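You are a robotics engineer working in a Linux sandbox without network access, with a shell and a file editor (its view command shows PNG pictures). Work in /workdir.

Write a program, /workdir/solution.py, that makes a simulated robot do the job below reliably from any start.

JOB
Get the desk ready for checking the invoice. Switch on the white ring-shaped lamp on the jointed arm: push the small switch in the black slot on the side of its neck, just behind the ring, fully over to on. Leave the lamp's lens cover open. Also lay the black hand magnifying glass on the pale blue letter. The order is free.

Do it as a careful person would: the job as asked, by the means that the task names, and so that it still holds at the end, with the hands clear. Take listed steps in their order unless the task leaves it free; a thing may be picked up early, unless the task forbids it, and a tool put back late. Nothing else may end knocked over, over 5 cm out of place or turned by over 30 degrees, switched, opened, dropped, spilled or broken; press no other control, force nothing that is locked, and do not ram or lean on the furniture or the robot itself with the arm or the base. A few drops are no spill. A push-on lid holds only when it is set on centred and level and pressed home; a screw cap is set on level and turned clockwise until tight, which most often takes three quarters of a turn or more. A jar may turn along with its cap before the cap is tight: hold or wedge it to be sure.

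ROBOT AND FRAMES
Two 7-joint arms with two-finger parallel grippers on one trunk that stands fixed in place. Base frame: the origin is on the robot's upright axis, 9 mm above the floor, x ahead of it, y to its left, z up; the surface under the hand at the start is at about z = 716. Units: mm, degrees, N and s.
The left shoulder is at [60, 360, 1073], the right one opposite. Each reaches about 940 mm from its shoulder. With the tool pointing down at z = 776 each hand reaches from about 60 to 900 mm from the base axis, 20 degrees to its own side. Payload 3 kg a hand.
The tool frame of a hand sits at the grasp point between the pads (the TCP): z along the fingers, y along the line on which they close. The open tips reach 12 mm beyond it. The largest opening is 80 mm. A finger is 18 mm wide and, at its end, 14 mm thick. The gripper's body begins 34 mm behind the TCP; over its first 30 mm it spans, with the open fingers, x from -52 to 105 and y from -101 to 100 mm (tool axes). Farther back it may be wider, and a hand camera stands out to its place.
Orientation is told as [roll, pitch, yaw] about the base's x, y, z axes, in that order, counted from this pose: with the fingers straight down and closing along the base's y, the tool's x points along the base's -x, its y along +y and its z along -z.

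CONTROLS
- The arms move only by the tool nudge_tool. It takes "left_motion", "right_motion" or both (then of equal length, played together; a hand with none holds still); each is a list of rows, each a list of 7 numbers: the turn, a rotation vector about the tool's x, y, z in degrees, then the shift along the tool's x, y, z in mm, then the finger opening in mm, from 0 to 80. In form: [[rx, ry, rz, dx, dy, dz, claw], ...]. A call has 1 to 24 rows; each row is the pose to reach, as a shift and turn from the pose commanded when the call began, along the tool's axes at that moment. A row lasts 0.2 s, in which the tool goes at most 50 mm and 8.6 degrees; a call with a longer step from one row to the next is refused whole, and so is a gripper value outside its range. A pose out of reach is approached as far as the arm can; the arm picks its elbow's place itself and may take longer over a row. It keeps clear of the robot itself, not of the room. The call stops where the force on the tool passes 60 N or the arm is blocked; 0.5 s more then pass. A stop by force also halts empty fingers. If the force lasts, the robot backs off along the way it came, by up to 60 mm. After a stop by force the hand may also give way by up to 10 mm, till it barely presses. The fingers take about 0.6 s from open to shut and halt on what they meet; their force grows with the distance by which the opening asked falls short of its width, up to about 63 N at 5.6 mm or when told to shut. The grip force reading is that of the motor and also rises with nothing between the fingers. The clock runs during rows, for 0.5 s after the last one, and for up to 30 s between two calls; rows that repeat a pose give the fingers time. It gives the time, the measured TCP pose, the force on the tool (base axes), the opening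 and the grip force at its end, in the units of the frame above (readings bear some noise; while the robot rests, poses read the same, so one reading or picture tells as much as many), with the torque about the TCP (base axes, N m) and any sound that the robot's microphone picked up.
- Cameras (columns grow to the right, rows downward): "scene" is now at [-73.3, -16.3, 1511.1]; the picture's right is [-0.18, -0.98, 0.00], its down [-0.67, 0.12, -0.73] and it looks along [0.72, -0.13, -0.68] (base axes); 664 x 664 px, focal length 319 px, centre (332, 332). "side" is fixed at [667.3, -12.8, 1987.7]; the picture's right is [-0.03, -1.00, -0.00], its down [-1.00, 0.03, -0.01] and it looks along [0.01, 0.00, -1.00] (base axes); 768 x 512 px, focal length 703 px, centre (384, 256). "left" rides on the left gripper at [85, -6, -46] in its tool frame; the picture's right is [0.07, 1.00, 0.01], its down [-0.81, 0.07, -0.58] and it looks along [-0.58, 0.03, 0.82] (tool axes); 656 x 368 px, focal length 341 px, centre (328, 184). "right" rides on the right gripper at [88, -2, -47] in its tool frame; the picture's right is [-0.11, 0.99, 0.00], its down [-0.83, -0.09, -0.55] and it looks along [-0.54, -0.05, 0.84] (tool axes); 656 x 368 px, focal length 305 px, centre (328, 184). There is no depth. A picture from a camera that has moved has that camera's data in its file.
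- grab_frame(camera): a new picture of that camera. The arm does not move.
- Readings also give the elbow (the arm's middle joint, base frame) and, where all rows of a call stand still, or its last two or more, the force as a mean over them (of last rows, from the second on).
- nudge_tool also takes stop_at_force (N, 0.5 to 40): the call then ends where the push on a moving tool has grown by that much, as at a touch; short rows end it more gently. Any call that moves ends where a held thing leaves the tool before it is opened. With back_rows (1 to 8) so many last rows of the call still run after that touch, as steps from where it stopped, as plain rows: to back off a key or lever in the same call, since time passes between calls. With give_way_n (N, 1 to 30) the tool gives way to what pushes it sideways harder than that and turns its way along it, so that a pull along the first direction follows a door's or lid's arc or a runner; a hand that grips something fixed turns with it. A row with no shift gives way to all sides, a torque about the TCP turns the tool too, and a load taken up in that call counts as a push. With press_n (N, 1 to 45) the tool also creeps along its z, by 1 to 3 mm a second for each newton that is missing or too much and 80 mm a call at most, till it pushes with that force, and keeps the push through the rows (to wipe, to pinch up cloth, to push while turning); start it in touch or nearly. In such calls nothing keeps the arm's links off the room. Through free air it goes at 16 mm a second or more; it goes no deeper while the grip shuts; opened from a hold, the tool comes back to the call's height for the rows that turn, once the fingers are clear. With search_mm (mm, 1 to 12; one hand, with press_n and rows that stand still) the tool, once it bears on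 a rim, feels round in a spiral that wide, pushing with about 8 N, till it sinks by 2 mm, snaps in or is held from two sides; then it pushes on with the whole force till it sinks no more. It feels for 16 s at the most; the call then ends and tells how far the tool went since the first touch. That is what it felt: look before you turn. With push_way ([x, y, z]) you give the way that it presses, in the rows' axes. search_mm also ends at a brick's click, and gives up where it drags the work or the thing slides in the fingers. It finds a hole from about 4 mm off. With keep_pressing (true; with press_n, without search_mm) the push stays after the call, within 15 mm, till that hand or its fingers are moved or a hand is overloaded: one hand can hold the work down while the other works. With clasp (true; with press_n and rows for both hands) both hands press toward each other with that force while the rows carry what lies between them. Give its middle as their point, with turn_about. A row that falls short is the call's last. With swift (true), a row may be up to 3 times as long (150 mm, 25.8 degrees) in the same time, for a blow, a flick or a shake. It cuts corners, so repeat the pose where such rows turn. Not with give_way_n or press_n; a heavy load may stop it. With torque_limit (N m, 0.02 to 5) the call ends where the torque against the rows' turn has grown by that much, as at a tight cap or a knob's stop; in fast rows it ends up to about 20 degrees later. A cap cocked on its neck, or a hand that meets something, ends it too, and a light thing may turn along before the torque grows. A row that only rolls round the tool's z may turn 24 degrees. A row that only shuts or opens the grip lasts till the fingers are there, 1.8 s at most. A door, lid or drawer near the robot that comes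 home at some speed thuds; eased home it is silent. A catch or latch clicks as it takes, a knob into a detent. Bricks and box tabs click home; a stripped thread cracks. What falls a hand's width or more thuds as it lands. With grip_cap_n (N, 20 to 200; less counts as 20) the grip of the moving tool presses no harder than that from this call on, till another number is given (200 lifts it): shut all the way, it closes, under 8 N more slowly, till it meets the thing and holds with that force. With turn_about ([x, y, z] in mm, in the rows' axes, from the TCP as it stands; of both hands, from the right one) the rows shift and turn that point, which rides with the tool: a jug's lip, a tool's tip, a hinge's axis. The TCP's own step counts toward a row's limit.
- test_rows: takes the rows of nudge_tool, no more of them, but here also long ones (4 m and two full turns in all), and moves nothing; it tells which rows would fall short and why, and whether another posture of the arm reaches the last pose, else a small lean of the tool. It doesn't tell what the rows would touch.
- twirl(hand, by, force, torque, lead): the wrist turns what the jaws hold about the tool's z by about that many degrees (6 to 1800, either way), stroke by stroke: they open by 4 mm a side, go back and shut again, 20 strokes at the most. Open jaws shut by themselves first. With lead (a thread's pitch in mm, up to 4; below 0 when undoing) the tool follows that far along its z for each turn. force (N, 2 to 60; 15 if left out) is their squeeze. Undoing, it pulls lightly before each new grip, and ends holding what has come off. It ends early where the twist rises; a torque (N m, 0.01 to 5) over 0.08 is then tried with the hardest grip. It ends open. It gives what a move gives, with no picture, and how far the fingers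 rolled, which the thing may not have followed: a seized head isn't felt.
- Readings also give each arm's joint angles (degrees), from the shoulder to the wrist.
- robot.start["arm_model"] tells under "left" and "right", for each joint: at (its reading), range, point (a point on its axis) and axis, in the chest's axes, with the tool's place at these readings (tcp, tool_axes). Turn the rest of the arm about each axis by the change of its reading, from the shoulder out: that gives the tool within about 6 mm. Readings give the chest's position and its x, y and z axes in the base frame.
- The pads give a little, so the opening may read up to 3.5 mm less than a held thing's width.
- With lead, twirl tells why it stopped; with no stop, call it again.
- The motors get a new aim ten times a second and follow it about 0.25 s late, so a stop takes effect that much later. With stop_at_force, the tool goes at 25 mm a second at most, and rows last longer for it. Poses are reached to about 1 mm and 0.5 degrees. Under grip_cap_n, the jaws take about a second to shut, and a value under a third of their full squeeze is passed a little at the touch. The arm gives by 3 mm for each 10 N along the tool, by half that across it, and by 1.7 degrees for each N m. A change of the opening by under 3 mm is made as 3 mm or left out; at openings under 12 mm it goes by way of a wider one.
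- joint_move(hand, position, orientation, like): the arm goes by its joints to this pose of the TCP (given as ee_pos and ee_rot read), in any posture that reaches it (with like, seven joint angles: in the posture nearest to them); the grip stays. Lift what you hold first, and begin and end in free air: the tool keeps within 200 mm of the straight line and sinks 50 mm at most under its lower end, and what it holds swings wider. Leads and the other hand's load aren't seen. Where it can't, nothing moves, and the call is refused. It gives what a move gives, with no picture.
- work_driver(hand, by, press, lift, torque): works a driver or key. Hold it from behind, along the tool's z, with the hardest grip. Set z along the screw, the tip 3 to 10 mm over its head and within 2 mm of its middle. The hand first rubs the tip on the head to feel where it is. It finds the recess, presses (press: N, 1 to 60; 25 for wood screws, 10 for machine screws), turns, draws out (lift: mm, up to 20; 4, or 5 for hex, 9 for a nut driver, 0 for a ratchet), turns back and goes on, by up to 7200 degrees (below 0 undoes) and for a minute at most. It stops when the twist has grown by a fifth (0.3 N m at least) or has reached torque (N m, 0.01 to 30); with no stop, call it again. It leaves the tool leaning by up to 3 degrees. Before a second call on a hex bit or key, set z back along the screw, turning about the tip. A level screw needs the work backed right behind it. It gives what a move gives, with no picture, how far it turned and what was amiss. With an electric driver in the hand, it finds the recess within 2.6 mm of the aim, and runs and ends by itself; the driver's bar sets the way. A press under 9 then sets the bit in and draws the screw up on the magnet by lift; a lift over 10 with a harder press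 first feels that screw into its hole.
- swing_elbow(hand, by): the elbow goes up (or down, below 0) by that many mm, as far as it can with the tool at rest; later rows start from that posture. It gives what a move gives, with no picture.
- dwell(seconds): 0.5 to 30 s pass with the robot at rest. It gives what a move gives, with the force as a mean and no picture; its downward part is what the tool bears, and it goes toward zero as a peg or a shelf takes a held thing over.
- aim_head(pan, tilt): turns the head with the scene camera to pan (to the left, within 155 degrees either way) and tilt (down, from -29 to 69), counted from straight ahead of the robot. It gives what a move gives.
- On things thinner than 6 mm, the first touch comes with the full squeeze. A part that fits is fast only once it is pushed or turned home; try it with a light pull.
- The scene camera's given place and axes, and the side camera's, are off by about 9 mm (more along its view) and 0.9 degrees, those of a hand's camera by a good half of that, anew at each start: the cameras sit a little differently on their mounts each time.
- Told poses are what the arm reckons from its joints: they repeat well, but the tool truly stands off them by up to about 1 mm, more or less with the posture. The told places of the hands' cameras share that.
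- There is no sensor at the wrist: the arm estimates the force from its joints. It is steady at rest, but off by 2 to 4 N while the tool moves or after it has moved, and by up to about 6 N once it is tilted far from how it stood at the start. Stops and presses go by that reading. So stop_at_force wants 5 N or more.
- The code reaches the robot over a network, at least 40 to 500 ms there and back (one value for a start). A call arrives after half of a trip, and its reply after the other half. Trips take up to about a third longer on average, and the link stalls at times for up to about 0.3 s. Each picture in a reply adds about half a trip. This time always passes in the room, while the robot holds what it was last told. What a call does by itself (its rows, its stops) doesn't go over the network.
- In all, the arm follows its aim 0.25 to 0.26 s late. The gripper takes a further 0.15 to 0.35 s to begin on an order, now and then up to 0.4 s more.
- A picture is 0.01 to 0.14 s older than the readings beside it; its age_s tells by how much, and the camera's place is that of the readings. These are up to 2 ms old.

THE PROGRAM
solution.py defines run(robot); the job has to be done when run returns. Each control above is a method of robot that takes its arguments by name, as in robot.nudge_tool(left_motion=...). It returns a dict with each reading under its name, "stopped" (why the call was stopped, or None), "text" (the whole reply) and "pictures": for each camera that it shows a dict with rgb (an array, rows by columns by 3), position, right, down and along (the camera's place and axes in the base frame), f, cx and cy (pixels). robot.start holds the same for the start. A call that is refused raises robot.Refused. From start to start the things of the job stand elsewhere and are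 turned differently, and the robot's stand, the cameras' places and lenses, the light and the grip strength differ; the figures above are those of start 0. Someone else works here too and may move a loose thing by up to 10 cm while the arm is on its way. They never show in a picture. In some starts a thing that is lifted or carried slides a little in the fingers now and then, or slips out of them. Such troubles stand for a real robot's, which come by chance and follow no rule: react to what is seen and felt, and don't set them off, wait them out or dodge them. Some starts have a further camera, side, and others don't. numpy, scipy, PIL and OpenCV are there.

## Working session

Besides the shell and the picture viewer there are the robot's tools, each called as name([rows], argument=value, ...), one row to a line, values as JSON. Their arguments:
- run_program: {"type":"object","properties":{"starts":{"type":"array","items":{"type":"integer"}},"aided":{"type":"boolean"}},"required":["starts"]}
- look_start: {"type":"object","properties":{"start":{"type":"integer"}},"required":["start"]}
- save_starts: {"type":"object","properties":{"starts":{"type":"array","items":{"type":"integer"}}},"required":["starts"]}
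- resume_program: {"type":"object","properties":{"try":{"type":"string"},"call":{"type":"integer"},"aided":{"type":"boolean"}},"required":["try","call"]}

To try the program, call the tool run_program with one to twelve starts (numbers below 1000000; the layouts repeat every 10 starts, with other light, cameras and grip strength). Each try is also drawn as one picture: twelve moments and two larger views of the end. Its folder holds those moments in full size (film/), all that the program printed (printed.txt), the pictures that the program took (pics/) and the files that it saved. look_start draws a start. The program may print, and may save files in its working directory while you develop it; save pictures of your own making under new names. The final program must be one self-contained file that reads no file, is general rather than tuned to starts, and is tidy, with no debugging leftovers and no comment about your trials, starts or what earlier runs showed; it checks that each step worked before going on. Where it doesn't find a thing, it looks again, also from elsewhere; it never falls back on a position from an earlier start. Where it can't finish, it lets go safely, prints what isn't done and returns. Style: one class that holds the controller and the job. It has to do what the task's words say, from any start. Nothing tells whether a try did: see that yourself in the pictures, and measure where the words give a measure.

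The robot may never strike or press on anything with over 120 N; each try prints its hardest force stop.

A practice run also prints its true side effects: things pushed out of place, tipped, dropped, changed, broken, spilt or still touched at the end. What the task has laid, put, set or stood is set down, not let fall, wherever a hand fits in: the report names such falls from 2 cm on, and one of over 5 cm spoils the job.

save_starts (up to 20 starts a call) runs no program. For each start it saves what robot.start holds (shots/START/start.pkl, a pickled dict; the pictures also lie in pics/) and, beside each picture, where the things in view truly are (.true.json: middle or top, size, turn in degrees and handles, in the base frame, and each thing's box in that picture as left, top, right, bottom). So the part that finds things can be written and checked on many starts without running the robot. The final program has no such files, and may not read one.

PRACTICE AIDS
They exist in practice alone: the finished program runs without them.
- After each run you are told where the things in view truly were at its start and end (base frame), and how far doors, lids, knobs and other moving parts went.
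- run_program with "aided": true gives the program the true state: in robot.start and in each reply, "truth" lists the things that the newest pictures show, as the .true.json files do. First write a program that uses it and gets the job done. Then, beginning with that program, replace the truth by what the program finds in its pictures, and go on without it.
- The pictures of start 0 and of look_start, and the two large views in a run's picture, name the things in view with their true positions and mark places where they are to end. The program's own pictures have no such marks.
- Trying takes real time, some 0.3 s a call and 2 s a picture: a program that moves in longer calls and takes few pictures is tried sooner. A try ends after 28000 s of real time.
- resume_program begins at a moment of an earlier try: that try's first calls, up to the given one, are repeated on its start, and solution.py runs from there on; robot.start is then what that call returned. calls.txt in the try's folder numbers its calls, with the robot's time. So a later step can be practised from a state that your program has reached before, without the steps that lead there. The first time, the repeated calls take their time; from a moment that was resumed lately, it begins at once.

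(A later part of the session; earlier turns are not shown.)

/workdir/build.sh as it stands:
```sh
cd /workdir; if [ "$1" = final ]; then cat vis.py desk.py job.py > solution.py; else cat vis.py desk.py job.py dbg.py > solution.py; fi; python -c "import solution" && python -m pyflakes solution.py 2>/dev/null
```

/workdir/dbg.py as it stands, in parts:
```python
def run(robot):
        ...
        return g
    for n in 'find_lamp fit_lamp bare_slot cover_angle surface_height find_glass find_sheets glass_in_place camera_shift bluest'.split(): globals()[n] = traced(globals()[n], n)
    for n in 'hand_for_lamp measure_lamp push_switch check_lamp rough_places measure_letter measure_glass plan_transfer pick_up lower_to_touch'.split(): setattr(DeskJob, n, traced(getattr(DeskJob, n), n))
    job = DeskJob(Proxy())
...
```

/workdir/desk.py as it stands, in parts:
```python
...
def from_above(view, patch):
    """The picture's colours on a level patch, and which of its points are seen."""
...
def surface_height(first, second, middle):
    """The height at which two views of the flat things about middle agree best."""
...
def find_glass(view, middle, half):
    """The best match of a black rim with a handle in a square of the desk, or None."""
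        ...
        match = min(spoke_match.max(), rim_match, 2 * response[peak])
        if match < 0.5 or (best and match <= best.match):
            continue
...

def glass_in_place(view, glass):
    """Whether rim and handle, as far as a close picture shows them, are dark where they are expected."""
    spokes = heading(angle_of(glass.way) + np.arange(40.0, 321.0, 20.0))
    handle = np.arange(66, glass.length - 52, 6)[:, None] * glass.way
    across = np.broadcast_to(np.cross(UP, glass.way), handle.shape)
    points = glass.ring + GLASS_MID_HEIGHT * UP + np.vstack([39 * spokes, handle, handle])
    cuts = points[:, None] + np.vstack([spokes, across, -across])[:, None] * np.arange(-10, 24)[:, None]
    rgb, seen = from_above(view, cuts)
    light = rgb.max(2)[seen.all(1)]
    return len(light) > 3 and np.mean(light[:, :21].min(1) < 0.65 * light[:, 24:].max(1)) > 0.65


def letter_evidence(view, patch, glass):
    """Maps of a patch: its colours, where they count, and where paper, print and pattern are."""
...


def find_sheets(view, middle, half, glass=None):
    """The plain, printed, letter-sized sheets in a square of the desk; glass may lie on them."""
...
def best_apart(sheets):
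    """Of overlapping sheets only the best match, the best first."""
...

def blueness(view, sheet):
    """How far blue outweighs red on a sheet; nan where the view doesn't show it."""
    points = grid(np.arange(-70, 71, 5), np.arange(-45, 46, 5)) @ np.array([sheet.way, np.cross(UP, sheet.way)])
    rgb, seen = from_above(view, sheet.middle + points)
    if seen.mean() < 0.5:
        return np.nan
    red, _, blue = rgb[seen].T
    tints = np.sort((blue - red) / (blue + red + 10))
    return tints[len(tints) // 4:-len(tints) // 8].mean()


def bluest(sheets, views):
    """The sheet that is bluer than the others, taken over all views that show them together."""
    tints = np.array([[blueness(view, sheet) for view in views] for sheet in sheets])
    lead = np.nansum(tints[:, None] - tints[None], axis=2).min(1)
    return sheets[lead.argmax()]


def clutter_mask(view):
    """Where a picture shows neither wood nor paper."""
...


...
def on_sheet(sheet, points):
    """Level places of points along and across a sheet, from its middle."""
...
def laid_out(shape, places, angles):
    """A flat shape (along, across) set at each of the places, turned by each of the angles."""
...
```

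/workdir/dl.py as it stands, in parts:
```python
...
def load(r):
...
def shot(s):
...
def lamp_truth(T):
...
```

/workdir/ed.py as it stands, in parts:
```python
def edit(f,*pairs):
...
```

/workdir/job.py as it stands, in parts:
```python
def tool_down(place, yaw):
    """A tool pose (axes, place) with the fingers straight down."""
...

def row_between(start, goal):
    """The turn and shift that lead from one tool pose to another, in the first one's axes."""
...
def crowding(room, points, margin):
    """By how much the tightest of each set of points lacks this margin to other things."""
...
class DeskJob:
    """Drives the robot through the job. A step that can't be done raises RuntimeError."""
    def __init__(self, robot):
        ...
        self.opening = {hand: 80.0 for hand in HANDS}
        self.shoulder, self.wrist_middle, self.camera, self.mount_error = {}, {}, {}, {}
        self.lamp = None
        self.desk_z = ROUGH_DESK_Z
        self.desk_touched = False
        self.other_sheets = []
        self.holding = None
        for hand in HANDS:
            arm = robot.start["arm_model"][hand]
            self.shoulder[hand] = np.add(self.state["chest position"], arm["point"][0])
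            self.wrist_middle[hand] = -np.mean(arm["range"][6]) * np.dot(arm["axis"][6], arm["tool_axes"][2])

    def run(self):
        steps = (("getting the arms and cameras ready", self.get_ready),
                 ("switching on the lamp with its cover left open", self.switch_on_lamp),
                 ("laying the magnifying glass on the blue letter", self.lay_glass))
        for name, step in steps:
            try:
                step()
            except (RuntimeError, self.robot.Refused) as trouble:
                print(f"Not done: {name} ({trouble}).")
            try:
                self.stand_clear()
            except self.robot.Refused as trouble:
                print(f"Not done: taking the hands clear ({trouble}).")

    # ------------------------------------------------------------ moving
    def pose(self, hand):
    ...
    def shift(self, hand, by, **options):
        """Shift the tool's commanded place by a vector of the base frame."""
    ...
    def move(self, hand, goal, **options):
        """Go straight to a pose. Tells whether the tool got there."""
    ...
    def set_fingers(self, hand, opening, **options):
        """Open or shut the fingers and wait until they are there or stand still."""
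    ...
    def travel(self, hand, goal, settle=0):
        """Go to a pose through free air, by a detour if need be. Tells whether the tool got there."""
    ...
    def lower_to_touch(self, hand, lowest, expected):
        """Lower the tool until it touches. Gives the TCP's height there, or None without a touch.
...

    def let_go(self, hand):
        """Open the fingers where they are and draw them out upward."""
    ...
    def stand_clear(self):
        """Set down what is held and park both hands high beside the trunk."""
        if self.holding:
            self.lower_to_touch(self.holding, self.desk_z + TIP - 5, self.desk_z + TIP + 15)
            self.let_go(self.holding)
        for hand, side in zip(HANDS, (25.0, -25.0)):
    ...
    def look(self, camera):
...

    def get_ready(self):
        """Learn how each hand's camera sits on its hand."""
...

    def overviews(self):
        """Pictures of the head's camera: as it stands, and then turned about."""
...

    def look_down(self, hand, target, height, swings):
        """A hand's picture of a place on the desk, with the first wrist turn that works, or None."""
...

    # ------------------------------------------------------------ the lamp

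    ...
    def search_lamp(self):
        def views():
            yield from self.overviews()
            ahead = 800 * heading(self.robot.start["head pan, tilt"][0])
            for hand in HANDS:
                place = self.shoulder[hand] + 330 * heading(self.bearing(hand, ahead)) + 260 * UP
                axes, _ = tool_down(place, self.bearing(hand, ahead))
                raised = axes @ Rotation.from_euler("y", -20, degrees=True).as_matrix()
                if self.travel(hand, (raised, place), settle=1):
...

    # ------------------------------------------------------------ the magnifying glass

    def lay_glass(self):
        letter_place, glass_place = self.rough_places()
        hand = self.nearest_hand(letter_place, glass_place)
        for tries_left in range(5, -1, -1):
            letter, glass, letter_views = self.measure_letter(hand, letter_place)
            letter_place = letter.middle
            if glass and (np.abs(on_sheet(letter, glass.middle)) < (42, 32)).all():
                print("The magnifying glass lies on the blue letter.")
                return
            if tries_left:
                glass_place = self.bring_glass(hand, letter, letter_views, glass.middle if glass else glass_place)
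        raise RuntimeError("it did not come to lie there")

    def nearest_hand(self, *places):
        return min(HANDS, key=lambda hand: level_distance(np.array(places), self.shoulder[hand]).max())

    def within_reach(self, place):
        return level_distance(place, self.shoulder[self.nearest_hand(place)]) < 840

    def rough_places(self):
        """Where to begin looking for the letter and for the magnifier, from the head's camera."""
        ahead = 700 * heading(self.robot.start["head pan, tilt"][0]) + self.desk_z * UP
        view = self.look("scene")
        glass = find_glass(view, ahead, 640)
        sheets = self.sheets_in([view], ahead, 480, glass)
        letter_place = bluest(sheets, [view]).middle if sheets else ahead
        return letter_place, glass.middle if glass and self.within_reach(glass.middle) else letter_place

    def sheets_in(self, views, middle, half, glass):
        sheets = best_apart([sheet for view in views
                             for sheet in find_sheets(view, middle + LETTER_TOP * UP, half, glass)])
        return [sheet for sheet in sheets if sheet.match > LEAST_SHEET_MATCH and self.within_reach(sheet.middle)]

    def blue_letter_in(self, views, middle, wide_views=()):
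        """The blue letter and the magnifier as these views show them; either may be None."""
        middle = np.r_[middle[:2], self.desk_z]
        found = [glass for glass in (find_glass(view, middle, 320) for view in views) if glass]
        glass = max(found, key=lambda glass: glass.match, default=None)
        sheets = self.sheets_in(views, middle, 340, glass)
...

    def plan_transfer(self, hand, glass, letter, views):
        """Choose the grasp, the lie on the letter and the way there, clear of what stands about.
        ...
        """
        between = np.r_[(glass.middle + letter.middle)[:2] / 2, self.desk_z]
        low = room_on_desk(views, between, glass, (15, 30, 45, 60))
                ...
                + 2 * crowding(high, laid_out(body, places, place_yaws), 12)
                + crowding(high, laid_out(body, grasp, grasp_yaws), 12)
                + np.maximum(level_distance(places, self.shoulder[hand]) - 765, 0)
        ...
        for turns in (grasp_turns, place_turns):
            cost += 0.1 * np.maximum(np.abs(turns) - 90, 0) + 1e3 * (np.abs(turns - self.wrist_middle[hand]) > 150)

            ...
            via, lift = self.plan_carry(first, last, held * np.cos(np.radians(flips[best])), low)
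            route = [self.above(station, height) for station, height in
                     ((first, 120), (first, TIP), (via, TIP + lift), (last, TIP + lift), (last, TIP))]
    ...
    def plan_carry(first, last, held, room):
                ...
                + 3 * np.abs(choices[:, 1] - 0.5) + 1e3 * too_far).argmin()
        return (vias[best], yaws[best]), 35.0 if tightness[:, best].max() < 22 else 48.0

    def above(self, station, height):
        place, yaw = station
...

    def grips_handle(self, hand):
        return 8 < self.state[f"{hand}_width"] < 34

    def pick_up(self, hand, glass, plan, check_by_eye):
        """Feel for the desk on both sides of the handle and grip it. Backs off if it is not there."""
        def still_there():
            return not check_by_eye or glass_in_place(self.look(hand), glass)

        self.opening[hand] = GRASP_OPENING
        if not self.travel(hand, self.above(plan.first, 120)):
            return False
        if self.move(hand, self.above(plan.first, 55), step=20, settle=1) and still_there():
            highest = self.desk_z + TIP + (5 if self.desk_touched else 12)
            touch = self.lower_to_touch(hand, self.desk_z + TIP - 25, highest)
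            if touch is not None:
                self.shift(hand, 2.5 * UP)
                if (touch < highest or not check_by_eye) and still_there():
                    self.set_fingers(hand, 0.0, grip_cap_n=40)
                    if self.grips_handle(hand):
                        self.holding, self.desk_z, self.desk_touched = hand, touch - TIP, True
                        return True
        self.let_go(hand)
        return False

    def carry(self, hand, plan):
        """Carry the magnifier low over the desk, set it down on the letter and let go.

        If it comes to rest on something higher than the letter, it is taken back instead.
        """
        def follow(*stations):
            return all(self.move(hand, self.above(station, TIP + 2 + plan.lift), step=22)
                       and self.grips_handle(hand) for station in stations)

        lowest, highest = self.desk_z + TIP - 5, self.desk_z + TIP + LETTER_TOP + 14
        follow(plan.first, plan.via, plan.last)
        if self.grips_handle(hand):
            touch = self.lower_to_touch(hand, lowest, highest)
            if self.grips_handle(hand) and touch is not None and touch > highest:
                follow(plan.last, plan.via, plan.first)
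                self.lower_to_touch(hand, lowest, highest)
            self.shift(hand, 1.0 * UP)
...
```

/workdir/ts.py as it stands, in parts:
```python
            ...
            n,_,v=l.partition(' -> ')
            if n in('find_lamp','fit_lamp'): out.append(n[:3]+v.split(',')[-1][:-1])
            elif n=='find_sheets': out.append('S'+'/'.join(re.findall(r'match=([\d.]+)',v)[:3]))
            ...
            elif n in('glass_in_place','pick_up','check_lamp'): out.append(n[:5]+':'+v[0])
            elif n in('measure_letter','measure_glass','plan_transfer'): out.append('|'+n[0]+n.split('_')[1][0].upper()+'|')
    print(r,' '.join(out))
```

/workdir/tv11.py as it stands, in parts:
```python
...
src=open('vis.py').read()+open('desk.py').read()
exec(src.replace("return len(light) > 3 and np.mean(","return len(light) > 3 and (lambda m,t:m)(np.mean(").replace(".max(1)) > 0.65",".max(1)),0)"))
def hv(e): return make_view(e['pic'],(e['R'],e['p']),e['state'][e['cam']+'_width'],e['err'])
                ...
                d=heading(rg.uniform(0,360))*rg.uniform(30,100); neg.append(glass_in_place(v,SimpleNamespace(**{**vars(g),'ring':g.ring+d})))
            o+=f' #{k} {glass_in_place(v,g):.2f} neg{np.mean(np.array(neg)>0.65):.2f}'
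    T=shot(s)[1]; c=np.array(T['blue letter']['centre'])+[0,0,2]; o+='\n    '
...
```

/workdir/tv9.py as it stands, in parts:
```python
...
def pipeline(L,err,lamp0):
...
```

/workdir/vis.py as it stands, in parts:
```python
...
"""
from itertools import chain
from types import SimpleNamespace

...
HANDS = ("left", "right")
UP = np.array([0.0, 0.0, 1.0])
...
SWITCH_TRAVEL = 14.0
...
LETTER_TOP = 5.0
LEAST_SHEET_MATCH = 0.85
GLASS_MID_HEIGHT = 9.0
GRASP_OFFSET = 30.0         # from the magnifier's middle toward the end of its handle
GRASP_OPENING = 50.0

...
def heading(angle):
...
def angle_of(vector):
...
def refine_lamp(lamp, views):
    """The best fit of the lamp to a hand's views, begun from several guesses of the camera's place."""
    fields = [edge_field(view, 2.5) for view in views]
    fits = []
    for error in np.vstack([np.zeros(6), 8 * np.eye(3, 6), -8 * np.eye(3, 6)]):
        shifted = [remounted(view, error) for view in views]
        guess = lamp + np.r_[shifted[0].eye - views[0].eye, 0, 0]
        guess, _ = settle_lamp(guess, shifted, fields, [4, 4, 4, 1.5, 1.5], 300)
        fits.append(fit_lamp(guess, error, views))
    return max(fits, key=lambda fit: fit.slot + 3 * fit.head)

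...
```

View /workdir/v/a.png

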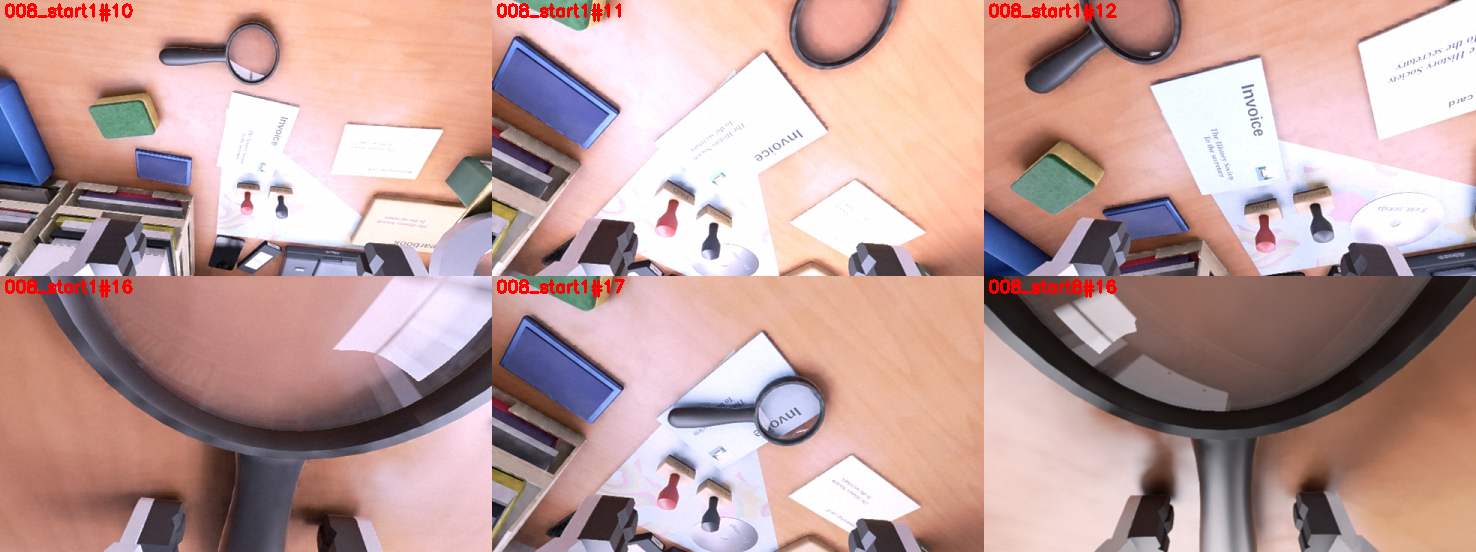

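```bash
cd /workdir && python - <<'E'
s=open('desk.py').read()
a=s.index('def blueness'); b=s.index('def bluest')
s=s[:a]+'''def blueness(view, sheet):
    """How far blue outweighs red on a sheet; nan where the view doesn't show it.

    Overexposed paper has no tint, so only what isn't clipped counts: at worst the fringes of the print.
    """
    points = laid_out(grid(np.arange(-70, 71), np.arange(-46, 47)), sheet.middle, angle_of(sheet.way))
    pixels = np.unique(np.round(project(view, points)), axis=0)
    rgb, seen = sample(view.rgb, pixels), sample(view.valid, pixels) > 0.99
    usable = rgb[seen & (rgb.max(1) < 245)]
    if seen.mean() < 0.5 or len(usable) < 30:
        return np.nan
    red, _, blue = usable[usable.max(1) >= np.percentile(usable.max(1), 40)].T
    return np.median((blue - red) / (blue + red + 10))


'''+s[b:]
open('desk.py','w').write(s)
E
cat > tv12.py <<'E'
import re,sys
from dl import shot,load
exec(open('vis.py').read()+open('desk.py').read())
def hv(e): return make_view(e['pic'],(e['R'],e['p']),e['state'][e['cam']+'_width'],e['err'])
for s,gain in [(0,1),(1,1),(2,1),(5,1),(6,1),(7,1),(8,1),(9,1),(0,1.2),(1,1.12),(2,1.12),(6,1.2),(7,1.15)]:
    r=f'00{7 if s==0 else 8}_start{s}'; L=load(r); o=''
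    T=shot(s)[1]; c=np.array(T['blue letter']['centre'])+[0,0,2]
    for k in (10,11,12):
        v=hv(L[k]); v.rgb=np.minimum(v.rgb*gain,255)
        for x in find_sheets(v,c,340):
            if x.match>0.6:
                d=(x.middle-c)[:2]; n='B' if np.hypot(*d)<20 else 'C' if abs(d[0])<40 and d[1]>140 else 'x' if np.hypot(*d)>80 else f'b{np.hypot(*d):.0f}:'
                o+=f"{n}{x.match:.2f},{1000*blueness(v,x):.0f} "
        o+='| '
    print(s,gain,o)
E
python tv12.py
```

```text
0 1 C1.47,-2 B1.25,60 x0.68,4 | B1.34,63 C1.09,-2 x0.62,40 | C1.48,0 B1.25,72 x0.63,-97 | 
1 1 B1.20,43 C1.16,10 | B0.65,46 | B1.35,91 | 
2 1 C0.99,nan B0.93,38 x0.66,38 | B1.32,74 | C1.43,24 B1.20,83 x0.63,-31 | 
5 1 C1.42,4 B1.25,48 | B1.39,48 | C1.41,-4 B1.37,60 | 
6 1 C1.33,-2 B1.11,34 x0.70,2 | B1.35,83 C1.06,7 x0.64,36 | C1.42,-4 B1.36,66 | 
7 1 C1.27,11 B1.13,39 x0.88,-35 | B1.25,73 C0.92,17 | C1.38,4 B1.29,80 | 
8 1 C1.29,-19 B1.22,21 | B1.40,27 x0.76,6 x0.69,-81 | C1.48,-21 B1.31,27 x0.87,-81 | 
9 1 C1.42,32 B1.28,68 | B1.32,69 x0.79,63 | B1.29,91 C1.04,28 | 
0 1.2 C1.48,12 B1.20,88 | B1.26,95 C1.09,10 | C1.49,0 B1.25,72 x0.65,-97 | 
1 1.12 B0.83,53 C0.75,nan | | B1.24,98 | 
2 1.12 C0.80,nan x0.70,78 | B1.20,72 | C1.30,33 B1.06,78 | 
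6 1.2 C1.21,16 B0.81,71 x0.74,62 | B1.22,103 C0.99,13 | C1.43,19 B1.33,105 | 
7 1.15 C0.99,nan B0.85,44 | B1.20,89 C0.79,21 | C1.33,24 B1.20,98 | 
```

```bash
cd /workdir && python - <<'E'
from ed import edit
s=open('desk.py').read()
a=s.index('def glass_in_place'); b=s.index('def letter_evidence')
s=s[:a]+'''def glass_in_place(view, glass):
    """Whether rim and handle, as far as a close picture shows them, are dark where they are expected."""
    spokes = heading(angle_of(glass.way) + np.arange(22.5, 340.0, 15.0))
    handle = np.arange(56, glass.length - 52, 4)[:, None] * glass.way
    across = np.broadcast_to(np.cross(UP, glass.way), handle.shape)
    points = glass.ring + GLASS_MID_HEIGHT * UP + np.vstack([39 * spokes, handle, handle])
    cuts = points[:, None] + np.vstack([spokes, across, -across])[:, None] * np.arange(-10, 26)[:, None]
    rgb, seen = from_above(view, cuts)
    light = (rgb.max(2) * seen)[seen[:, :26].all(1)]
    return len(light) > 3 and np.mean(light[:, :21].min(1) < 0.65 * light[:, 23:].max(1)) > 0.75


'''+s[b:]
a=s.index('def bluest'); b=s.index('def clutter_mask')
s=s[:a]+'''def bluest(sheets, views):
    """The sheet that is the bluest over the views of one camera; a poor match counts against it."""
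    tints = np.ma.masked_invalid([[blueness(view, sheet) for view in views] for sheet in sheets])
    doubts = np.array([max(1.0 - sheet.match, 0.0) for sheet in sheets])
    return sheets[np.argmax(tints.mean(1).filled(-1.0) - 0.15 * doubts)]


'''+s[b:]
open('desk.py','w').write(s)
edit('desk.py',("if match < 0.5 or","if match < LEAST_GLASS_MATCH or"))
edit('vis.py',("LEAST_SHEET_MATCH = 0.85\n","LIKELY_SHEET_MATCH = 0.7\nSURE_SHEET_MATCH = 0.92\nLEAST_GLASS_MATCH = 0.7\nSURE_GLASS_MATCH = 0.8\n"),
 ("fit.slot + 3 * fit.head","fit.slot + 5 * fit.head"),("GRASP_OPENING = 50.0","GRASP_OPENING = 54.0"))

s=open('job.py').read()
a=s.index('    # ------------------------------------------------------------ the magnifying glass'); b=s.index('    def plan_transfer')
s=s[:a]+'''    # ------------------------------------------------------------ the magnifying glass

    def lay_glass(self):
        letter_place = self.rough_letter_place()
        hand = self.nearest_hand(letter_place, self.glass_place)
        if not self.mount_error[hand].any():
            self.calibrate_camera(hand)
        letter, glass, views = self.find_letter(hand, letter_place)
        for tries_left in range(5, -1, -1):
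            if glass and (np.abs(on_sheet(letter, glass.middle)) < (42, 32)).all():
                print("The magnifying glass lies on the blue letter.")
                return
            if tries_left:
                self.bring_glass(hand, letter, views)
                letter, glass, views = self.review_letter(hand, letter)
        raise RuntimeError("it did not come to lie there")

    def nearest_hand(self, *places):
        return min(HANDS, key=lambda hand: level_distance(np.array(places), self.shoulder[hand]).max())

    def within_reach(self, place):
        return level_distance(place, self.shoulder[self.nearest_hand(place)]) < 860

    def on_desk(self, place):
        return np.r_[place[:2], self.desk_z]

    def glass_in(self, views, middle, half):
        """The best sight of the magnifier in these views, or None. A sure one is kept in mind."""
        found = [find_glass(view, self.on_desk(middle), half) for view in views]
        glass = max((glass for glass in found if glass and self.within_reach(glass.middle)),
                    key=lambda glass: glass.match, default=None)
        if glass and glass.match > SURE_GLASS_MATCH:
            self.glass_place = glass.middle
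        return glass

    def things_in(self, views, middle, half):
        """The likely letters in these views, and the magnifier or None."""
        glass = self.glass_in(views, middle, half + 120)
        sheets = [sheet for view in views
                  for sheet in find_sheets(view, self.on_desk(middle) + LETTER_TOP * UP, half, glass)
                  if sheet.match > LIKELY_SHEET_MATCH and self.within_reach(sheet.middle)]
        return best_apart(sheets), glass

    def rough_letter_place(self):
        """Where to begin looking for the letter, from the head's camera."""
        for view in self.overviews():
            sheets, _ = self.things_in([view], self.ahead, 480)
            if sheets:
                return bluest(sheets, [view]).middle
        return self.ahead

    def find_letter(self, hand, near):
        """The bluest letter, the magnifier if it was seen with it, and the views that showed them."""
        letters, views, glass = [], [], None
        for wide, middle in self.survey(hand, near, 390):
            sheets, _ = self.things_in([wide], middle, 340)
            if not sheets:
                continue
            place = bluest(sheets, [wide]).middle
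            pair = self.look_from_both_sides(hand, place)
            height = surface_height(*pair, place) if len(pair) == 2 and not self.desk_measured else None
            if height is not None:
                self.desk_z, self.desk_measured = height - LETTER_TOP, True
            sheets, glass = self.things_in([wide, *pair], place, 340)
            letters = best_apart(letters + [sheet for sheet in sheets if sheet.match > SURE_SHEET_MATCH])
            views += [wide, *pair]
            if len(letters) > 1:
                break
        if not letters:
            raise RuntimeError("the blue letter was not found")
        return bluest(letters, views), glass, views

    def review_letter(self, hand, letter):
        """As find_letter, for a letter that is known and can't have gone far."""
        views = self.look_from_both_sides(hand, letter.middle)
        sheets, glass = self.things_in(views, letter.middle, 240)
        sheets = [sheet for sheet in sheets if level_distance(sheet.middle, letter.middle) < 120]
        return (bluest(sheets, views), glass, views) if sheets else self.find_letter(hand, letter.middle)

    def measure_glass(self, hand):
        """The magnifier, seen last along its handle, and the views that showed it."""
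        for wide, middle in self.survey(hand, self.glass_place, 320):
            rough = self.glass_in([wide], middle, 440)
            if not rough:
                continue
            bearing = self.bearing(hand, rough.middle)
            swing = wrap(2 * (angle_of(rough.way) - bearing)) / 2
            for height in (240, 380):
                close = self.look_down(hand, rough.middle, height, bearing + swing * np.array([1, 0.5, 0]))
                glass = self.glass_in([close], rough.middle, 260) if close else None
                if glass:
                    return glass, [wide, close]
        raise RuntimeError("the magnifying glass was not found")

    def bring_glass(self, hand, letter, letter_views):
        """Pick the magnifier up and take it to the letter."""
        previous = None
        for _ in range(4):
            glass, views = self.measure_glass(hand)
            unmoved = previous is not None and level_distance(glass.ring, previous.ring) < 6
            plan = self.plan_transfer(hand, glass, letter, views + letter_views)
            if self.pick_up(hand, glass, plan, check_by_eye=not unmoved):
                self.carry(hand, plan)
                return
            previous = glass
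        raise RuntimeError("the magnifying glass could not be picked up")

'''+s[b:]
a=s.index('    def above(self')
s=s[:a]+'''    def grips_handle(self, hand):
        return 8 < self.state[f"{hand}_width"] < 34

    def pick_up(self, hand, glass, plan, check_by_eye):
        """Feel for the desk on both sides of the handle and grip it. Backs off if it is not there."""
        def still_there():
            return not check_by_eye or glass_in_place(self.look(hand), glass)

        self.opening[hand] = GRASP_OPENING
        if not self.travel(hand, at_height(plan.first, self.desk_z + 120)):
            return False
        if self.move(hand, at_height(plan.first, self.desk_z + 60), step=20, settle=1) and still_there():
            touch = self.lower_to_touch(hand, self.desk_z + TIP - 30, self.desk_z + TIP + 3)
            if touch is not None:
                self.shift(hand, 2.5 * UP)
                if (touch < self.desk_z + TIP + 12 or not check_by_eye) and still_there():
                    self.set_fingers(hand, 0.0, grip_cap_n=40)
                    if self.grips_handle(hand):
                        self.holding, self.grip_z = hand, touch
                        return True
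        self.let_go(hand)
        return False

    def carry(self, hand, plan):
        """Carry the magnifier low over the desk, set it down on the letter and let go.

        If it comes to rest on something higher than the letter, it is taken back instead.
        """
        def follow(*stations):
            return all(self.move(hand, at_height(station, self.grip_z + plan.lift), step=22)
                       and self.grips_handle(hand) for station in stations)

        follow(plan.first, plan.via, plan.last)
        if self.grips_handle(hand) and not self.set_down(hand):
            follow(plan.last, plan.via, plan.first)
            self.set_down(hand)
        self.glass_place = self.pose(hand)[1]
        self.let_go(hand)


def run(robot):
    DeskJob(robot).run()
'''
a=s.index('    def get_ready(self):'); b=s.index('    def overviews')
s=s[:a]+'''    def calibrate_camera(self, hand):
        """Learn from the fingers how a hand's camera sits on its bracket."""
        views = []
        for opening in (20, 50, 80):
            self.set_fingers(hand, opening, settle=2)
            views.append(self.look(hand))
        self.mount_error[hand][:3] = camera_shift(views)

'''+s[b:]
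a=s.index('    def look_down('); b=s.index('    # ------------------------------------------------------------ the lamp')
s=s[:a]+'''    def look_down(self, hand, target, height, yaws):
        """A hand's picture of a place on the desk, with the first of the yaws that works, or None."""
        camera_axes, camera_place = self.camera[hand]
        self.opening[hand] = 80.0
        for drawn_back in (0, 70):
            for yaw in yaws:
                axes, _ = tool_down(target, yaw)
                sight = axes @ camera_axes[:, 2]
                eye = self.on_desk(target) + sight * height / sight[2]
                place = eye - axes @ camera_place - drawn_back * heading(self.bearing(hand, target))
                if self.travel(hand, (axes, place), settle=1):
                    return self.look(hand)
        return None

    def look_from_both_sides(self, hand, target):
        """Two pictures side by side with the hand turned alike, as far as it gets there."""
        yaw = self.bearing(hand, target)
        views = [self.look_down(hand, target + side * heading(yaw + 90), 250, [yaw]) for side in (-65, 65)]
        return [view for view in views if view]

    def survey(self, hand, near, height):
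        """Wide pictures of the desk with their middles: first of one place, then all round the hand."""
        around = self.shoulder[hand] + 560 * heading(self.bearing(hand, near) + np.array([0.0, -35, 35, -70, 70]))
        for target, target_height in zip([near, *around], [height] + [480] * len(around)):
            view = self.look_down(hand, target, target_height, self.bearing(hand, target) + np.array([0, -25, 25]))
            if view:
                yield view, target

'''+s[b:]
open('job.py','w').write(s)
edit('job.py',
('''def row_between(start, goal):''','''def at_height(station, z):
    """The pose with the fingers down at a station (place, yaw) of the desk."""
    place, yaw = station
    return tool_down(np.r_[place[:2], z], yaw)


def row_between(start, goal):'''),
('''        self.shoulder, self.wrist_middle, self.camera, self.mount_error = {}, {}, {}, {}
        self.lamp = None
        self.desk_z = ROUGH_DESK_Z
        self.desk_touched = False
        self.other_sheets = []
        self.holding = None
''','''        self.mount_error = {hand: np.zeros(6) for hand in HANDS}
        self.shoulder, self.wrist_middle, self.camera = {}, {}, {}
        self.desk_z, self.desk_measured = ROUGH_DESK_Z, False
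        self.ahead = self.on_desk(650 * heading(robot.start["head pan, tilt"][0]))
        self.lamp = None
        self.glass_place = self.ahead       # where to look for the magnifier first
        self.holding, self.grip_z = None, None
'''),
('''arm["tool_axes"][2])
''','''arm["tool_axes"][2])
            view, (axes, place) = make_view(robot.start["pictures"][hand]), self.pose(hand)
            self.camera[hand] = (axes.T @ view.axes, (view.eye - place) @ axes)
'''),
('''        steps = (("getting the arms and cameras ready", self.get_ready),
                 ("switching on the lamp with its cover left open", self.switch_on_lamp),
                 ("laying the magnifying glass on the blue letter", self.lay_glass))
        for name, step in steps:
            try:
                step()
            except (RuntimeError, self.robot.Refused) as trouble:
                print(f"Not done: {name} ({trouble}).")
            try:
                self.stand_clear()
            except self.robot.Refused as trouble:
                print(f"Not done: taking the hands clear ({trouble}).")
''','''        steps = (("taking the hands out of the view", self.stand_clear),
                 ("switching on the lamp with its cover left open", self.switch_on_lamp),
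                 ("taking the hands clear of the lamp", self.stand_clear),
                 ("laying the magnifying glass on the blue letter", self.lay_glass),
                 ("taking the hands clear of the desk", self.stand_clear))
        for name, step in steps:
            try:
                step()
            except (RuntimeError, self.robot.Refused) as trouble:
                print(f"Not done: {name} ({trouble}).")
'''),
('''    def let_go(self, hand):''','''    def set_down(self, hand):
        """Lower what the hand holds until it rests. Tells whether it lies no higher than on a letter."""
        highest = self.grip_z + LETTER_TOP + 14
        touch = self.lower_to_touch(hand, self.grip_z - 12, self.grip_z + LETTER_TOP + 4)
        self.shift(hand, 1.0 * UP)
        return touch is None or touch < highest or not self.grips_handle(hand)

    def let_go(self, hand):'''),
('''            self.lower_to_touch(self.holding, self.desk_z + TIP - 5, self.desk_z + TIP + 15)
''','''            self.set_down(self.holding)
'''),
('''            ahead = 800 * heading(self.robot.start["head pan, tilt"][0])
            for hand in HANDS:
                place = self.shoulder[hand] + 330 * heading(self.bearing(hand, ahead)) + 260 * UP
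                axes, _ = tool_down(place, self.bearing(hand, ahead))
''','''            for hand in HANDS:
                yaw = self.bearing(hand, self.ahead)
                axes, place = tool_down(self.shoulder[hand] + 330 * heading(yaw) + 260 * UP, yaw)
'''),
('''                fields = [edge_field(view, 2.5) for view in views]
                lamp, _ = settle_lamp(lamp, views, fields, [4, 4, 4, 1.5, 1.5], 600)
                lamp, error, slot_found = fit_lamp(lamp, views)
                behind, _ = bare_slot(remounted(views[-1], error), lamp)
                if slot_found > 0.6 or behind > SWITCH_TRAVEL - 1:
                    self.lamp = lamp
                    self.mount_error[hand] += error
''','''                fit = refine_lamp(lamp, views)
                behind, _ = bare_slot(remounted(views[-1], fit.error), fit.lamp)
                if fit.slot > 0.75 or behind > SWITCH_TRAVEL - 1:
                    self.lamp = fit.lamp
                    self.mount_error[hand] += fit.error
'''),
("between = np.r_[(glass.middle + letter.middle)[:2] / 2, self.desk_z]","between = self.on_desk((glass.middle + letter.middle) / 2)"),
("+ crowding(high, laid_out(body, grasp, grasp_yaws), 12)","+ np.minimum(crowding(high, laid_out(body, grasp, grasp_yaws), 12), 20)"),
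("cost += 0.1 * np.maximum(np.abs(turns) - 90, 0) + 1e3 * (np.abs(turns - self.wrist_middle[hand]) > 150)","cost += 0.25 * np.maximum(np.abs(turns) - 90, 0) + 1e3 * (np.abs(turns - self.wrist_middle[hand]) > 140)"),
('''            route = [self.above(station, height) for station, height in''','''            route = [at_height(station, self.desk_z + height) for station, height in'''),
("35.0 if tightness[:, best].max() < 22 else 48.0","36.0 if tightness[:, best].max() < 22 else 46.0"),
)
edit('vis.py',("from itertools import chain\n",""))
E
sed -i 's/.max(1)) > 0.65",".max(1)),0)/.max(1)) > 0.75",".max(1)),0)/; s/np.array(neg)>0.65/np.array(neg)>0.75/; s/for k in (10,11,12)/for k in ()/; s/; o+=.\\n    .$//' tv11.py; python tv11.py; sed -i "s/rough_places measure_letter/rough_letter_place find_letter review_letter/; s/'find_lamp fit_lamp/'find_lamp refine_lamp/" dbg.py; python - <<'E'
from ed import edit
edit('ts.py',("if n in('find_lamp','fit_lamp'): out.append(n[:3]+v.split(',')[-1][:-1])","if n=='find_lamp': out.append('L'+v.split(',')[-1][:-1])\n            elif n=='refine_lamp': out.append('fit'+'/'.join(re.findall(r'(?:slot|head)=([\\d.]+)',v)))\n            elif n=='camera_shift': out.append('cs'+v.replace(' ',''))"),("'measure_letter',","'find_letter','review_letter',"))
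E
sh build.sh
```

```text
0  #15 1.00 neg0.03 #16 1.00 neg0.00
1  #15 1.00 neg0.02 #16 1.00 neg0.13
2  #15 1.00 neg0.02
3  #16 1.00 neg0.13
4 
5  #15 1.00 neg0.07 #16 1.00 neg0.07
6  #15 0.00 neg0.05 #18 1.00 neg0.12 #19 1.00 neg0.10
7  #15 1.00 neg0.10 #16 0.96 neg0.00
8  #15 1.00 neg0.12 #16 1.00 neg0.12
9  #15 1.00 neg0.03
```

```bash
cd /workdir && cat > tv13.py <<'E'
from tv9 import *
o=''
for s in range(10):
    r=f'00{7 if s==0 else 8}_start{s}'; L=load(r); T=lamp_truth(shot(s)[1]); L=[L[8],L[7]]
    f=pipeline(L,L[0]['err'],T); v=remounted(hv(L[1],L[1]['err']),f.error)
    o+=f"{s} {np.round(f.lamp-T)[:3]} {f.slot:.2f} {f.head:.2f} {bare_slot(v,f.lamp)[0]} | "
print(o)
E
python tv13.py
```

```text
0 [ -6.   1. -15.] 0.67 0.40 14.5 | 1 [ -3.  -1. -16.] 0.67 0.52 15.75 | 2 [-5. -1.  3.] 0.56 0.51 15.25 | 3 [-5.  4.  0.] 0.62 0.50 15.0 | 4 [ -4.   0. -15.] 0.52 0.52 15.25 | 5 [-6.  2.  2.] 0.46 0.49 15.0 | 6 [10. -3. -3.] 0.52 0.52 15.5 | 7 [  4.   1. -16.] 0.67 0.49 15.0 | 8 [-14.   5. -13.] 0.75 0.39 14.5 | 9 [10. -3. -4.] 0.65 0.51 15.25 | 
```

run_program(starts=[3,4,10,14,16,17])

```text
start 3: the program ran to its end; ended at 126 s after 99 calls; force stops 0; side effects: none; picture: runs/009_start3/film.png
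truly, at the start (base frame, mm): magnifier lamp switch middle [815.0, 272.0, 1089.0], slid to 0.0 (shut 0.0, open 14.0); magnifying glass middle [565.0, 26.0, 738.0], turned -82.0 degrees; blue letter middle [780.0, -110.0, 732.0], turned -89.0 degrees; magnifier lamp lens cover middle [751.0, 171.0, 1074.0], turned to 98.2 degrees (shut 0.0, open 110.0)
truly, at the end (base frame, mm): magnifier lamp switch middle [810.0, 268.0, 1076.0], slid to 14.0 (shut 0.0, open 14.0); magnifying glass middle [766.0, -119.0, 742.0], turned -61.0 degrees; blue letter middle [781.0, -110.0, 732.0], turned -89.0 degrees
truly, parts that move: magnifier lamp switch slides from 0 (shut) to 14 (open) mm: 0 at the start, 0 to 14 on the way, 14 at the end; magnifier lamp lens cover turns from 0 (shut) to 110 (open) degrees: 98.2 at the start, 98.2 to 98.2 on the way, 98.2 at the end; magnifier lamp head turns from -80 (shut) to 40 (open) degrees: 10 at the start, 10 to 10 on the way, 10 at the end; magnifier lamp upper arm turns from -15 (shut) to 85 (open) degrees: -15 at the start, -15 to -15 on the way, -15 at the end; letter scale pan slides from -2 (shut) to 52 (open) mm: 35.4 at the start, 35.4 to 35.9 on the way, 35.9 at the end; radio power switch slides from 0 (shut) to 14 (open) mm: 0 at the start, 0 to 0 on the way, 0 at the end; radio volume dial turns from 0 (shut) to 240 (open) degrees: 0 at the start, 0 to 0 on the way, 0 at the end; magnifier lamp lower arm turns from -5 (shut) to 60 (open) degrees: 55 at the start, 55 to 55 on the way, 55 at the end
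The lamp is switched on.
The magnifying glass lies on the blue letter.

start 4: the program ran to its end; ended at 195 s after 134 calls; force stops 0; side effects: none; picture: runs/009_start4/film.png
truly, at the start (base frame, mm): magnifying glass middle [167.0, -816.0, 738.0], turned -139.0 degrees; blue letter middle [394.0, -767.0, 732.0], turned -36.0 degrees; magnifier lamp lens cover middle [627.0, -512.0, 1083.0], turned to 107.0 degrees (shut 0.0, open 110.0)
truly, at the end (base frame, mm): magnifier lamp switch middle [727.0, -490.0, 1062.0], slid to 14.0 (shut 0.0, open 14.0); magnifying glass middle [385.0, -741.0, 743.0], turned -95.0 degrees; blue letter middle [396.0, -768.0, 732.0], turned -35.0 degrees; magnifier lamp lens cover middle [623.0, -511.0, 1066.0], turned to 106.8 degrees (shut 0.0, open 110.0); small cabinet door middle [540.0, 817.0, 1079.0], turned to 10.3 degrees (shut 0.0, open 95.0); magnifier lamp head middle [679.0, -517.0, 963.0], turned to 9.8 degrees (shut -80.0, open 40.0)
truly, parts that move: magnifier lamp lens cover turns from 0 (shut) to 110 (open) degrees: 107 at the start, 106.8 to 107 on the way, 106.8 at the end; small cabinet door turns from 0 (shut) to 95 (open) degrees: 10.3 at the start, 10.3 to 10.3 on the way, 10.3 at the end; magnifier lamp head turns from -80 (shut) to 40 (open) degrees: 10 at the start, 9.8 to 10 on the way, 9.8 at the end; magnifier lamp upper arm turns from -15 (shut) to 85 (open) degrees: -15 at the start, -15 to -15 on the way, -15 at the end; letter scale pan slides from -2 (shut) to 52 (open) mm: 35.9 at the start, 35.9 to 52 on the way, 52 at the end; magnifier lamp switch slides from 0 (shut) to 14 (open) mm: 0 at the start, 0 to 14 on the way, 14 at the end; radio power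 switch slides from 0 (shut) to 14 (open) mm: 0 at the start, 0 to 0 on the way, 0 at the end; radio volume dial turns from 0 (shut) to 240 (open) degrees: 0 at the start, 0 to 0 on the way, 0 at the end
The lamp is switched on.
The magnifying glass lies on the blue letter.

start 10: the program ran to its end; ended at 218 s after 167 calls; force stops 0; side effects: none; picture: runs/009_start10/film.png
truly, at the start (base frame, mm): magnifier lamp switch middle [833.0, 175.0, 1076.0], slid to 0.0 (shut 0.0, open 14.0); magnifying glass middle [503.0, -453.0, 725.0], turned 75.0 degrees; blue letter middle [764.0, -176.0, 719.0], turned -2.0 degrees; magnifier lamp lens cover middle [762.0, 85.0, 1067.0], turned to 104.6 degrees (shut 0.0, open 110.0); magnifier lamp head middle [807.0, 117.0, 965.0], turned to 10.0 degrees (shut -80.0, open 40.0); magnifier lamp upper arm middle [974.0, 235.0, 1163.0], turned to -15.0 degrees (shut -15.0, open 85.0)
truly, at the end (base frame, mm): magnifier lamp switch middle [794.0, 148.0, 1007.0], slid to 14.0 (shut 0.0, open 14.0); magnifying glass middle [772.0, -176.0, 729.0], turned 35.0 degrees; blue letter middle [770.0, -171.0, 718.0], turned 2.0 degrees
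truly, parts that move: magnifier lamp switch slides from 0 (shut) to 14 (open) mm: 0 at the start, 0 to 14 on the way, 14 at the end; magnifier lamp lens cover turns from 0 (shut) to 110 (open) degrees: 104.6 at the start, 104 to 104.6 on the way, 104 at the end; magnifier lamp head turns from -80 (shut) to 40 (open) degrees: 10 at the start, -12.2 to 10 on the way, -12.2 at the end; magnifier lamp upper arm turns from -15 (shut) to 85 (open) degrees: -15 at the start, -15 to -14.5 on the way, -14.5 at the end; letter scale pan slides from -2 (shut) to 52 (open) mm: 35.7 at the start, 22 to 52 on the way, 22 at the end; radio power switch slides from 0 (shut) to 14 (open) mm: 0 at the start, 0 to 0 on the way, 0 at the end; radio volume dial turns from 0 (shut) to 240 (open) degrees: 0 at the start, 0 to 0 on the way, 0 at the end; magnifier lamp lower arm turns from -5 (shut) to 60 (open) degrees: 55 at the start, 55 to 59.7 on the way, 59.7 at the end
The lamp is switched on.
The magnifying glass lies on the blue letter.

start 14: the program ran to its end; ended at 98 s after 84 calls; force stops 0; side effects: none; picture: runs/009_start14/film.png
truly, at the start (base frame, mm): magnifier lamp switch middle [738.0, -490.0, 1089.0], slid to 0.0 (shut 0.0, open 14.0); magnifying glass middle [167.0, -816.0, 738.0], turned -139.0 degrees; blue letter middle [394.0, -767.0, 732.0], turned -36.0 degrees; magnifier lamp lens cover middle [627.0, -511.0, 1083.0], turned to 107.0 degrees (shut 0.0, open 110.0); magnifier lamp head middle [681.0, -516.0, 978.0], turned to 10.0 degrees (shut -80.0, open 40.0)
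truly, at the end (base frame, mm): magnifier lamp switch middle [728.0, -489.0, 1062.0], slid to 14.0 (shut 0.0, open 14.0); magnifying glass middle [402.0, -748.0, 743.0], turned -107.0 degrees; blue letter middle [395.0, -767.0, 732.0], turned -35.0 degrees; magnifier lamp lens cover middle [623.0, -510.0, 1066.0], turned to 106.8 degrees (shut 0.0, open 110.0); magnifier lamp head middle [679.0, -516.0, 963.0], turned to 9.9 degrees (shut -80.0, open 40.0)
truly, parts that move: magnifier lamp switch slides from 0 (shut) to 14 (open) mm: 0 at the start, 0 to 14 on the way, 14 at the end; magnifier lamp lens cover turns from 0 (shut) to 110 (open) degrees: 107 at the start, 106.8 to 107 on the way, 106.8 at the end; magnifier lamp head turns from -80 (shut) to 40 (open) degrees: 10 at the start, 9.9 to 10 on the way, 9.9 at the end; magnifier lamp upper arm turns from -15 (shut) to 85 (open) degrees: -15 at the start, -15 to -15 on the way, -15 at the end; letter scale pan slides from -2 (shut) to 52 (open) mm: 35.9 at the start, 35.9 to 52 on the way, 52 at the end; radio power switch slides from 0 (shut) to 14 (open) mm: 0 at the start, 0 to 0 on the way, 0 at the end; radio volume dial turns from 0 (shut) to 240 (open) degrees: 0 at the start, 0 to 0 on the way, 0 at the end; magnifier lamp lower arm turns from -5 (shut) to 60 (open) degrees: 55 at the start, 55 to 56.5 on the way, 56.5 at the end
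The lamp is switched on.
The magnifying glass lies on the blue letter.

start 16: the program ran to its end; ended at 135 s after 98 calls; force stops 0; side effects: none; picture: runs/009_start16/film.png
truly, at the start (base frame, mm): magnifier lamp switch middle [809.0, 219.0, 1080.0], slid to 0.0 (shut 0.0, open 14.0); magnifying glass middle [504.0, -233.0, 730.0], turned 31.0 degrees; blue letter middle [741.0, -148.0, 723.0], turned -89.0 degrees
truly, at the end (base frame, mm): magnifier lamp switch middle [801.0, 213.0, 1053.0], slid to 14.0 (shut 0.0, open 14.0); magnifying glass middle [745.0, -150.0, 735.0], turned 66.0 degrees; blue letter middle [744.0, -147.0, 723.0], turned -88.0 degrees
truly, parts that move: magnifier lamp switch slides from 0 (shut) to 14 (open) mm: 0 at the start, 0 to 14 on the way, 14 at the end; magnifier lamp lens cover turns from 0 (shut) to 110 (open) degrees: 102.1 at the start, 101.9 to 102.1 on the way, 101.9 at the end; magnifier lamp upper arm turns from -15 (shut) to 85 (open) degrees: -15 at the start, -15 to -15 on the way, -15 at the end; magnifier lamp head turns from -80 (shut) to 40 (open) degrees: 10 at the start, 9.9 to 10 on the way, 9.9 at the end; letter scale pan slides from -2 (shut) to 52 (open) mm: 35.5 at the start, 35.5 to 52 on the way, 52 at the end; radio power switch slides from 0 (shut) to 14 (open) mm: 0 at the start, 0 to 0 on the way, 0 at the end; radio volume dial turns from 0 (shut) to 240 (open) degrees: 0 at the start, 0 to 0 on the way, 0 at the end; magnifier lamp lower arm turns from -5 (shut) to 60 (open) degrees: 55 at the start, 55 to 56.5 on the way, 56.5 at the end
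The lamp is switched on.
The magnifying glass lies on the blue letter.

start 17: the program ran to its end; ended at 174 s after 104 calls; force stops 0; side effects: none; picture: runs/009_start17/film.png
truly, at the start (base frame, mm): magnifier lamp switch middle [671.0, 389.0, 1088.0], slid to 0.0 (shut 0.0, open 14.0); magnifying glass middle [446.0, -244.0, 726.0], turned 95.0 degrees; blue letter middle [649.0, 22.0, 721.0], turned -76.0 degrees; magnifier lamp lens cover middle [608.0, 289.0, 1078.0], turned to 99.7 degrees (shut 0.0, open 110.0); magnifier lamp head middle [651.0, 327.0, 979.0], turned to 10.0 degrees (shut -80.0, open 40.0); magnifier lamp upper arm middle [805.0, 467.0, 1172.0], turned to -15.0 degrees (shut -15.0, open 85.0); letter scale pan middle [610.0, 375.0, 855.0], slid to 44.0 (shut -2.0, open 52.0)
truly, at the end (base frame, mm): magnifier lamp switch middle [664.0, 383.0, 1069.0], slid to 14.0 (shut 0.0, open 14.0); magnifying glass middle [651.0, 21.0, 731.0], turned 60.0 degrees; blue letter middle [649.0, 22.0, 721.0], turned -76.0 degrees; magnifier lamp lens cover middle [606.0, 287.0, 1069.0], turned to 99.4 degrees (shut 0.0, open 110.0); magnifier lamp upper arm middle [802.0, 465.0, 1167.0], turned to -15.0 degrees (shut -15.0, open 85.0); magnifier lamp head middle [650.0, 326.0, 971.0], turned to 9.7 degrees (shut -80.0, open 40.0)
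truly, parts that move: magnifier lamp switch slides from 0 (shut) to 14 (open) mm: 0 at the start, 0 to 14 on the way, 14 at the end; magnifier lamp lens cover turns from 0 (shut) to 110 (open) degrees: 99.7 at the start, 99.4 to 99.7 on the way, 99.4 at the end; magnifier lamp head turns from -80 (shut) to 40 (open) degrees: 10 at the start, 9.7 to 10 on the way, 9.7 at the end; magnifier lamp upper arm turns from -15 (shut) to 85 (open) degrees: -15 at the start, -15 to -15 on the way, -15 at the end; letter scale pan slides from -2 (shut) to 52 (open) mm: 44 at the start, 44 to 52 on the way, 52 at the end; radio power switch slides from 0 (shut) to 14 (open) mm: 0 at the start, 0 to 0 on the way, 0 at the end; radio volume dial turns from 0 (shut) to 240 (open) degrees: 0 at the start, 0 to 0 on the way, 0 at the end; magnifier lamp lower arm turns from -5 (shut) to 60 (open) degrees: 53.7 at the start, 53.7 to 54.5 on the way, 54.5 at the end
The lamp is switched on.
The magnifying glass lies on the blue letter.
```

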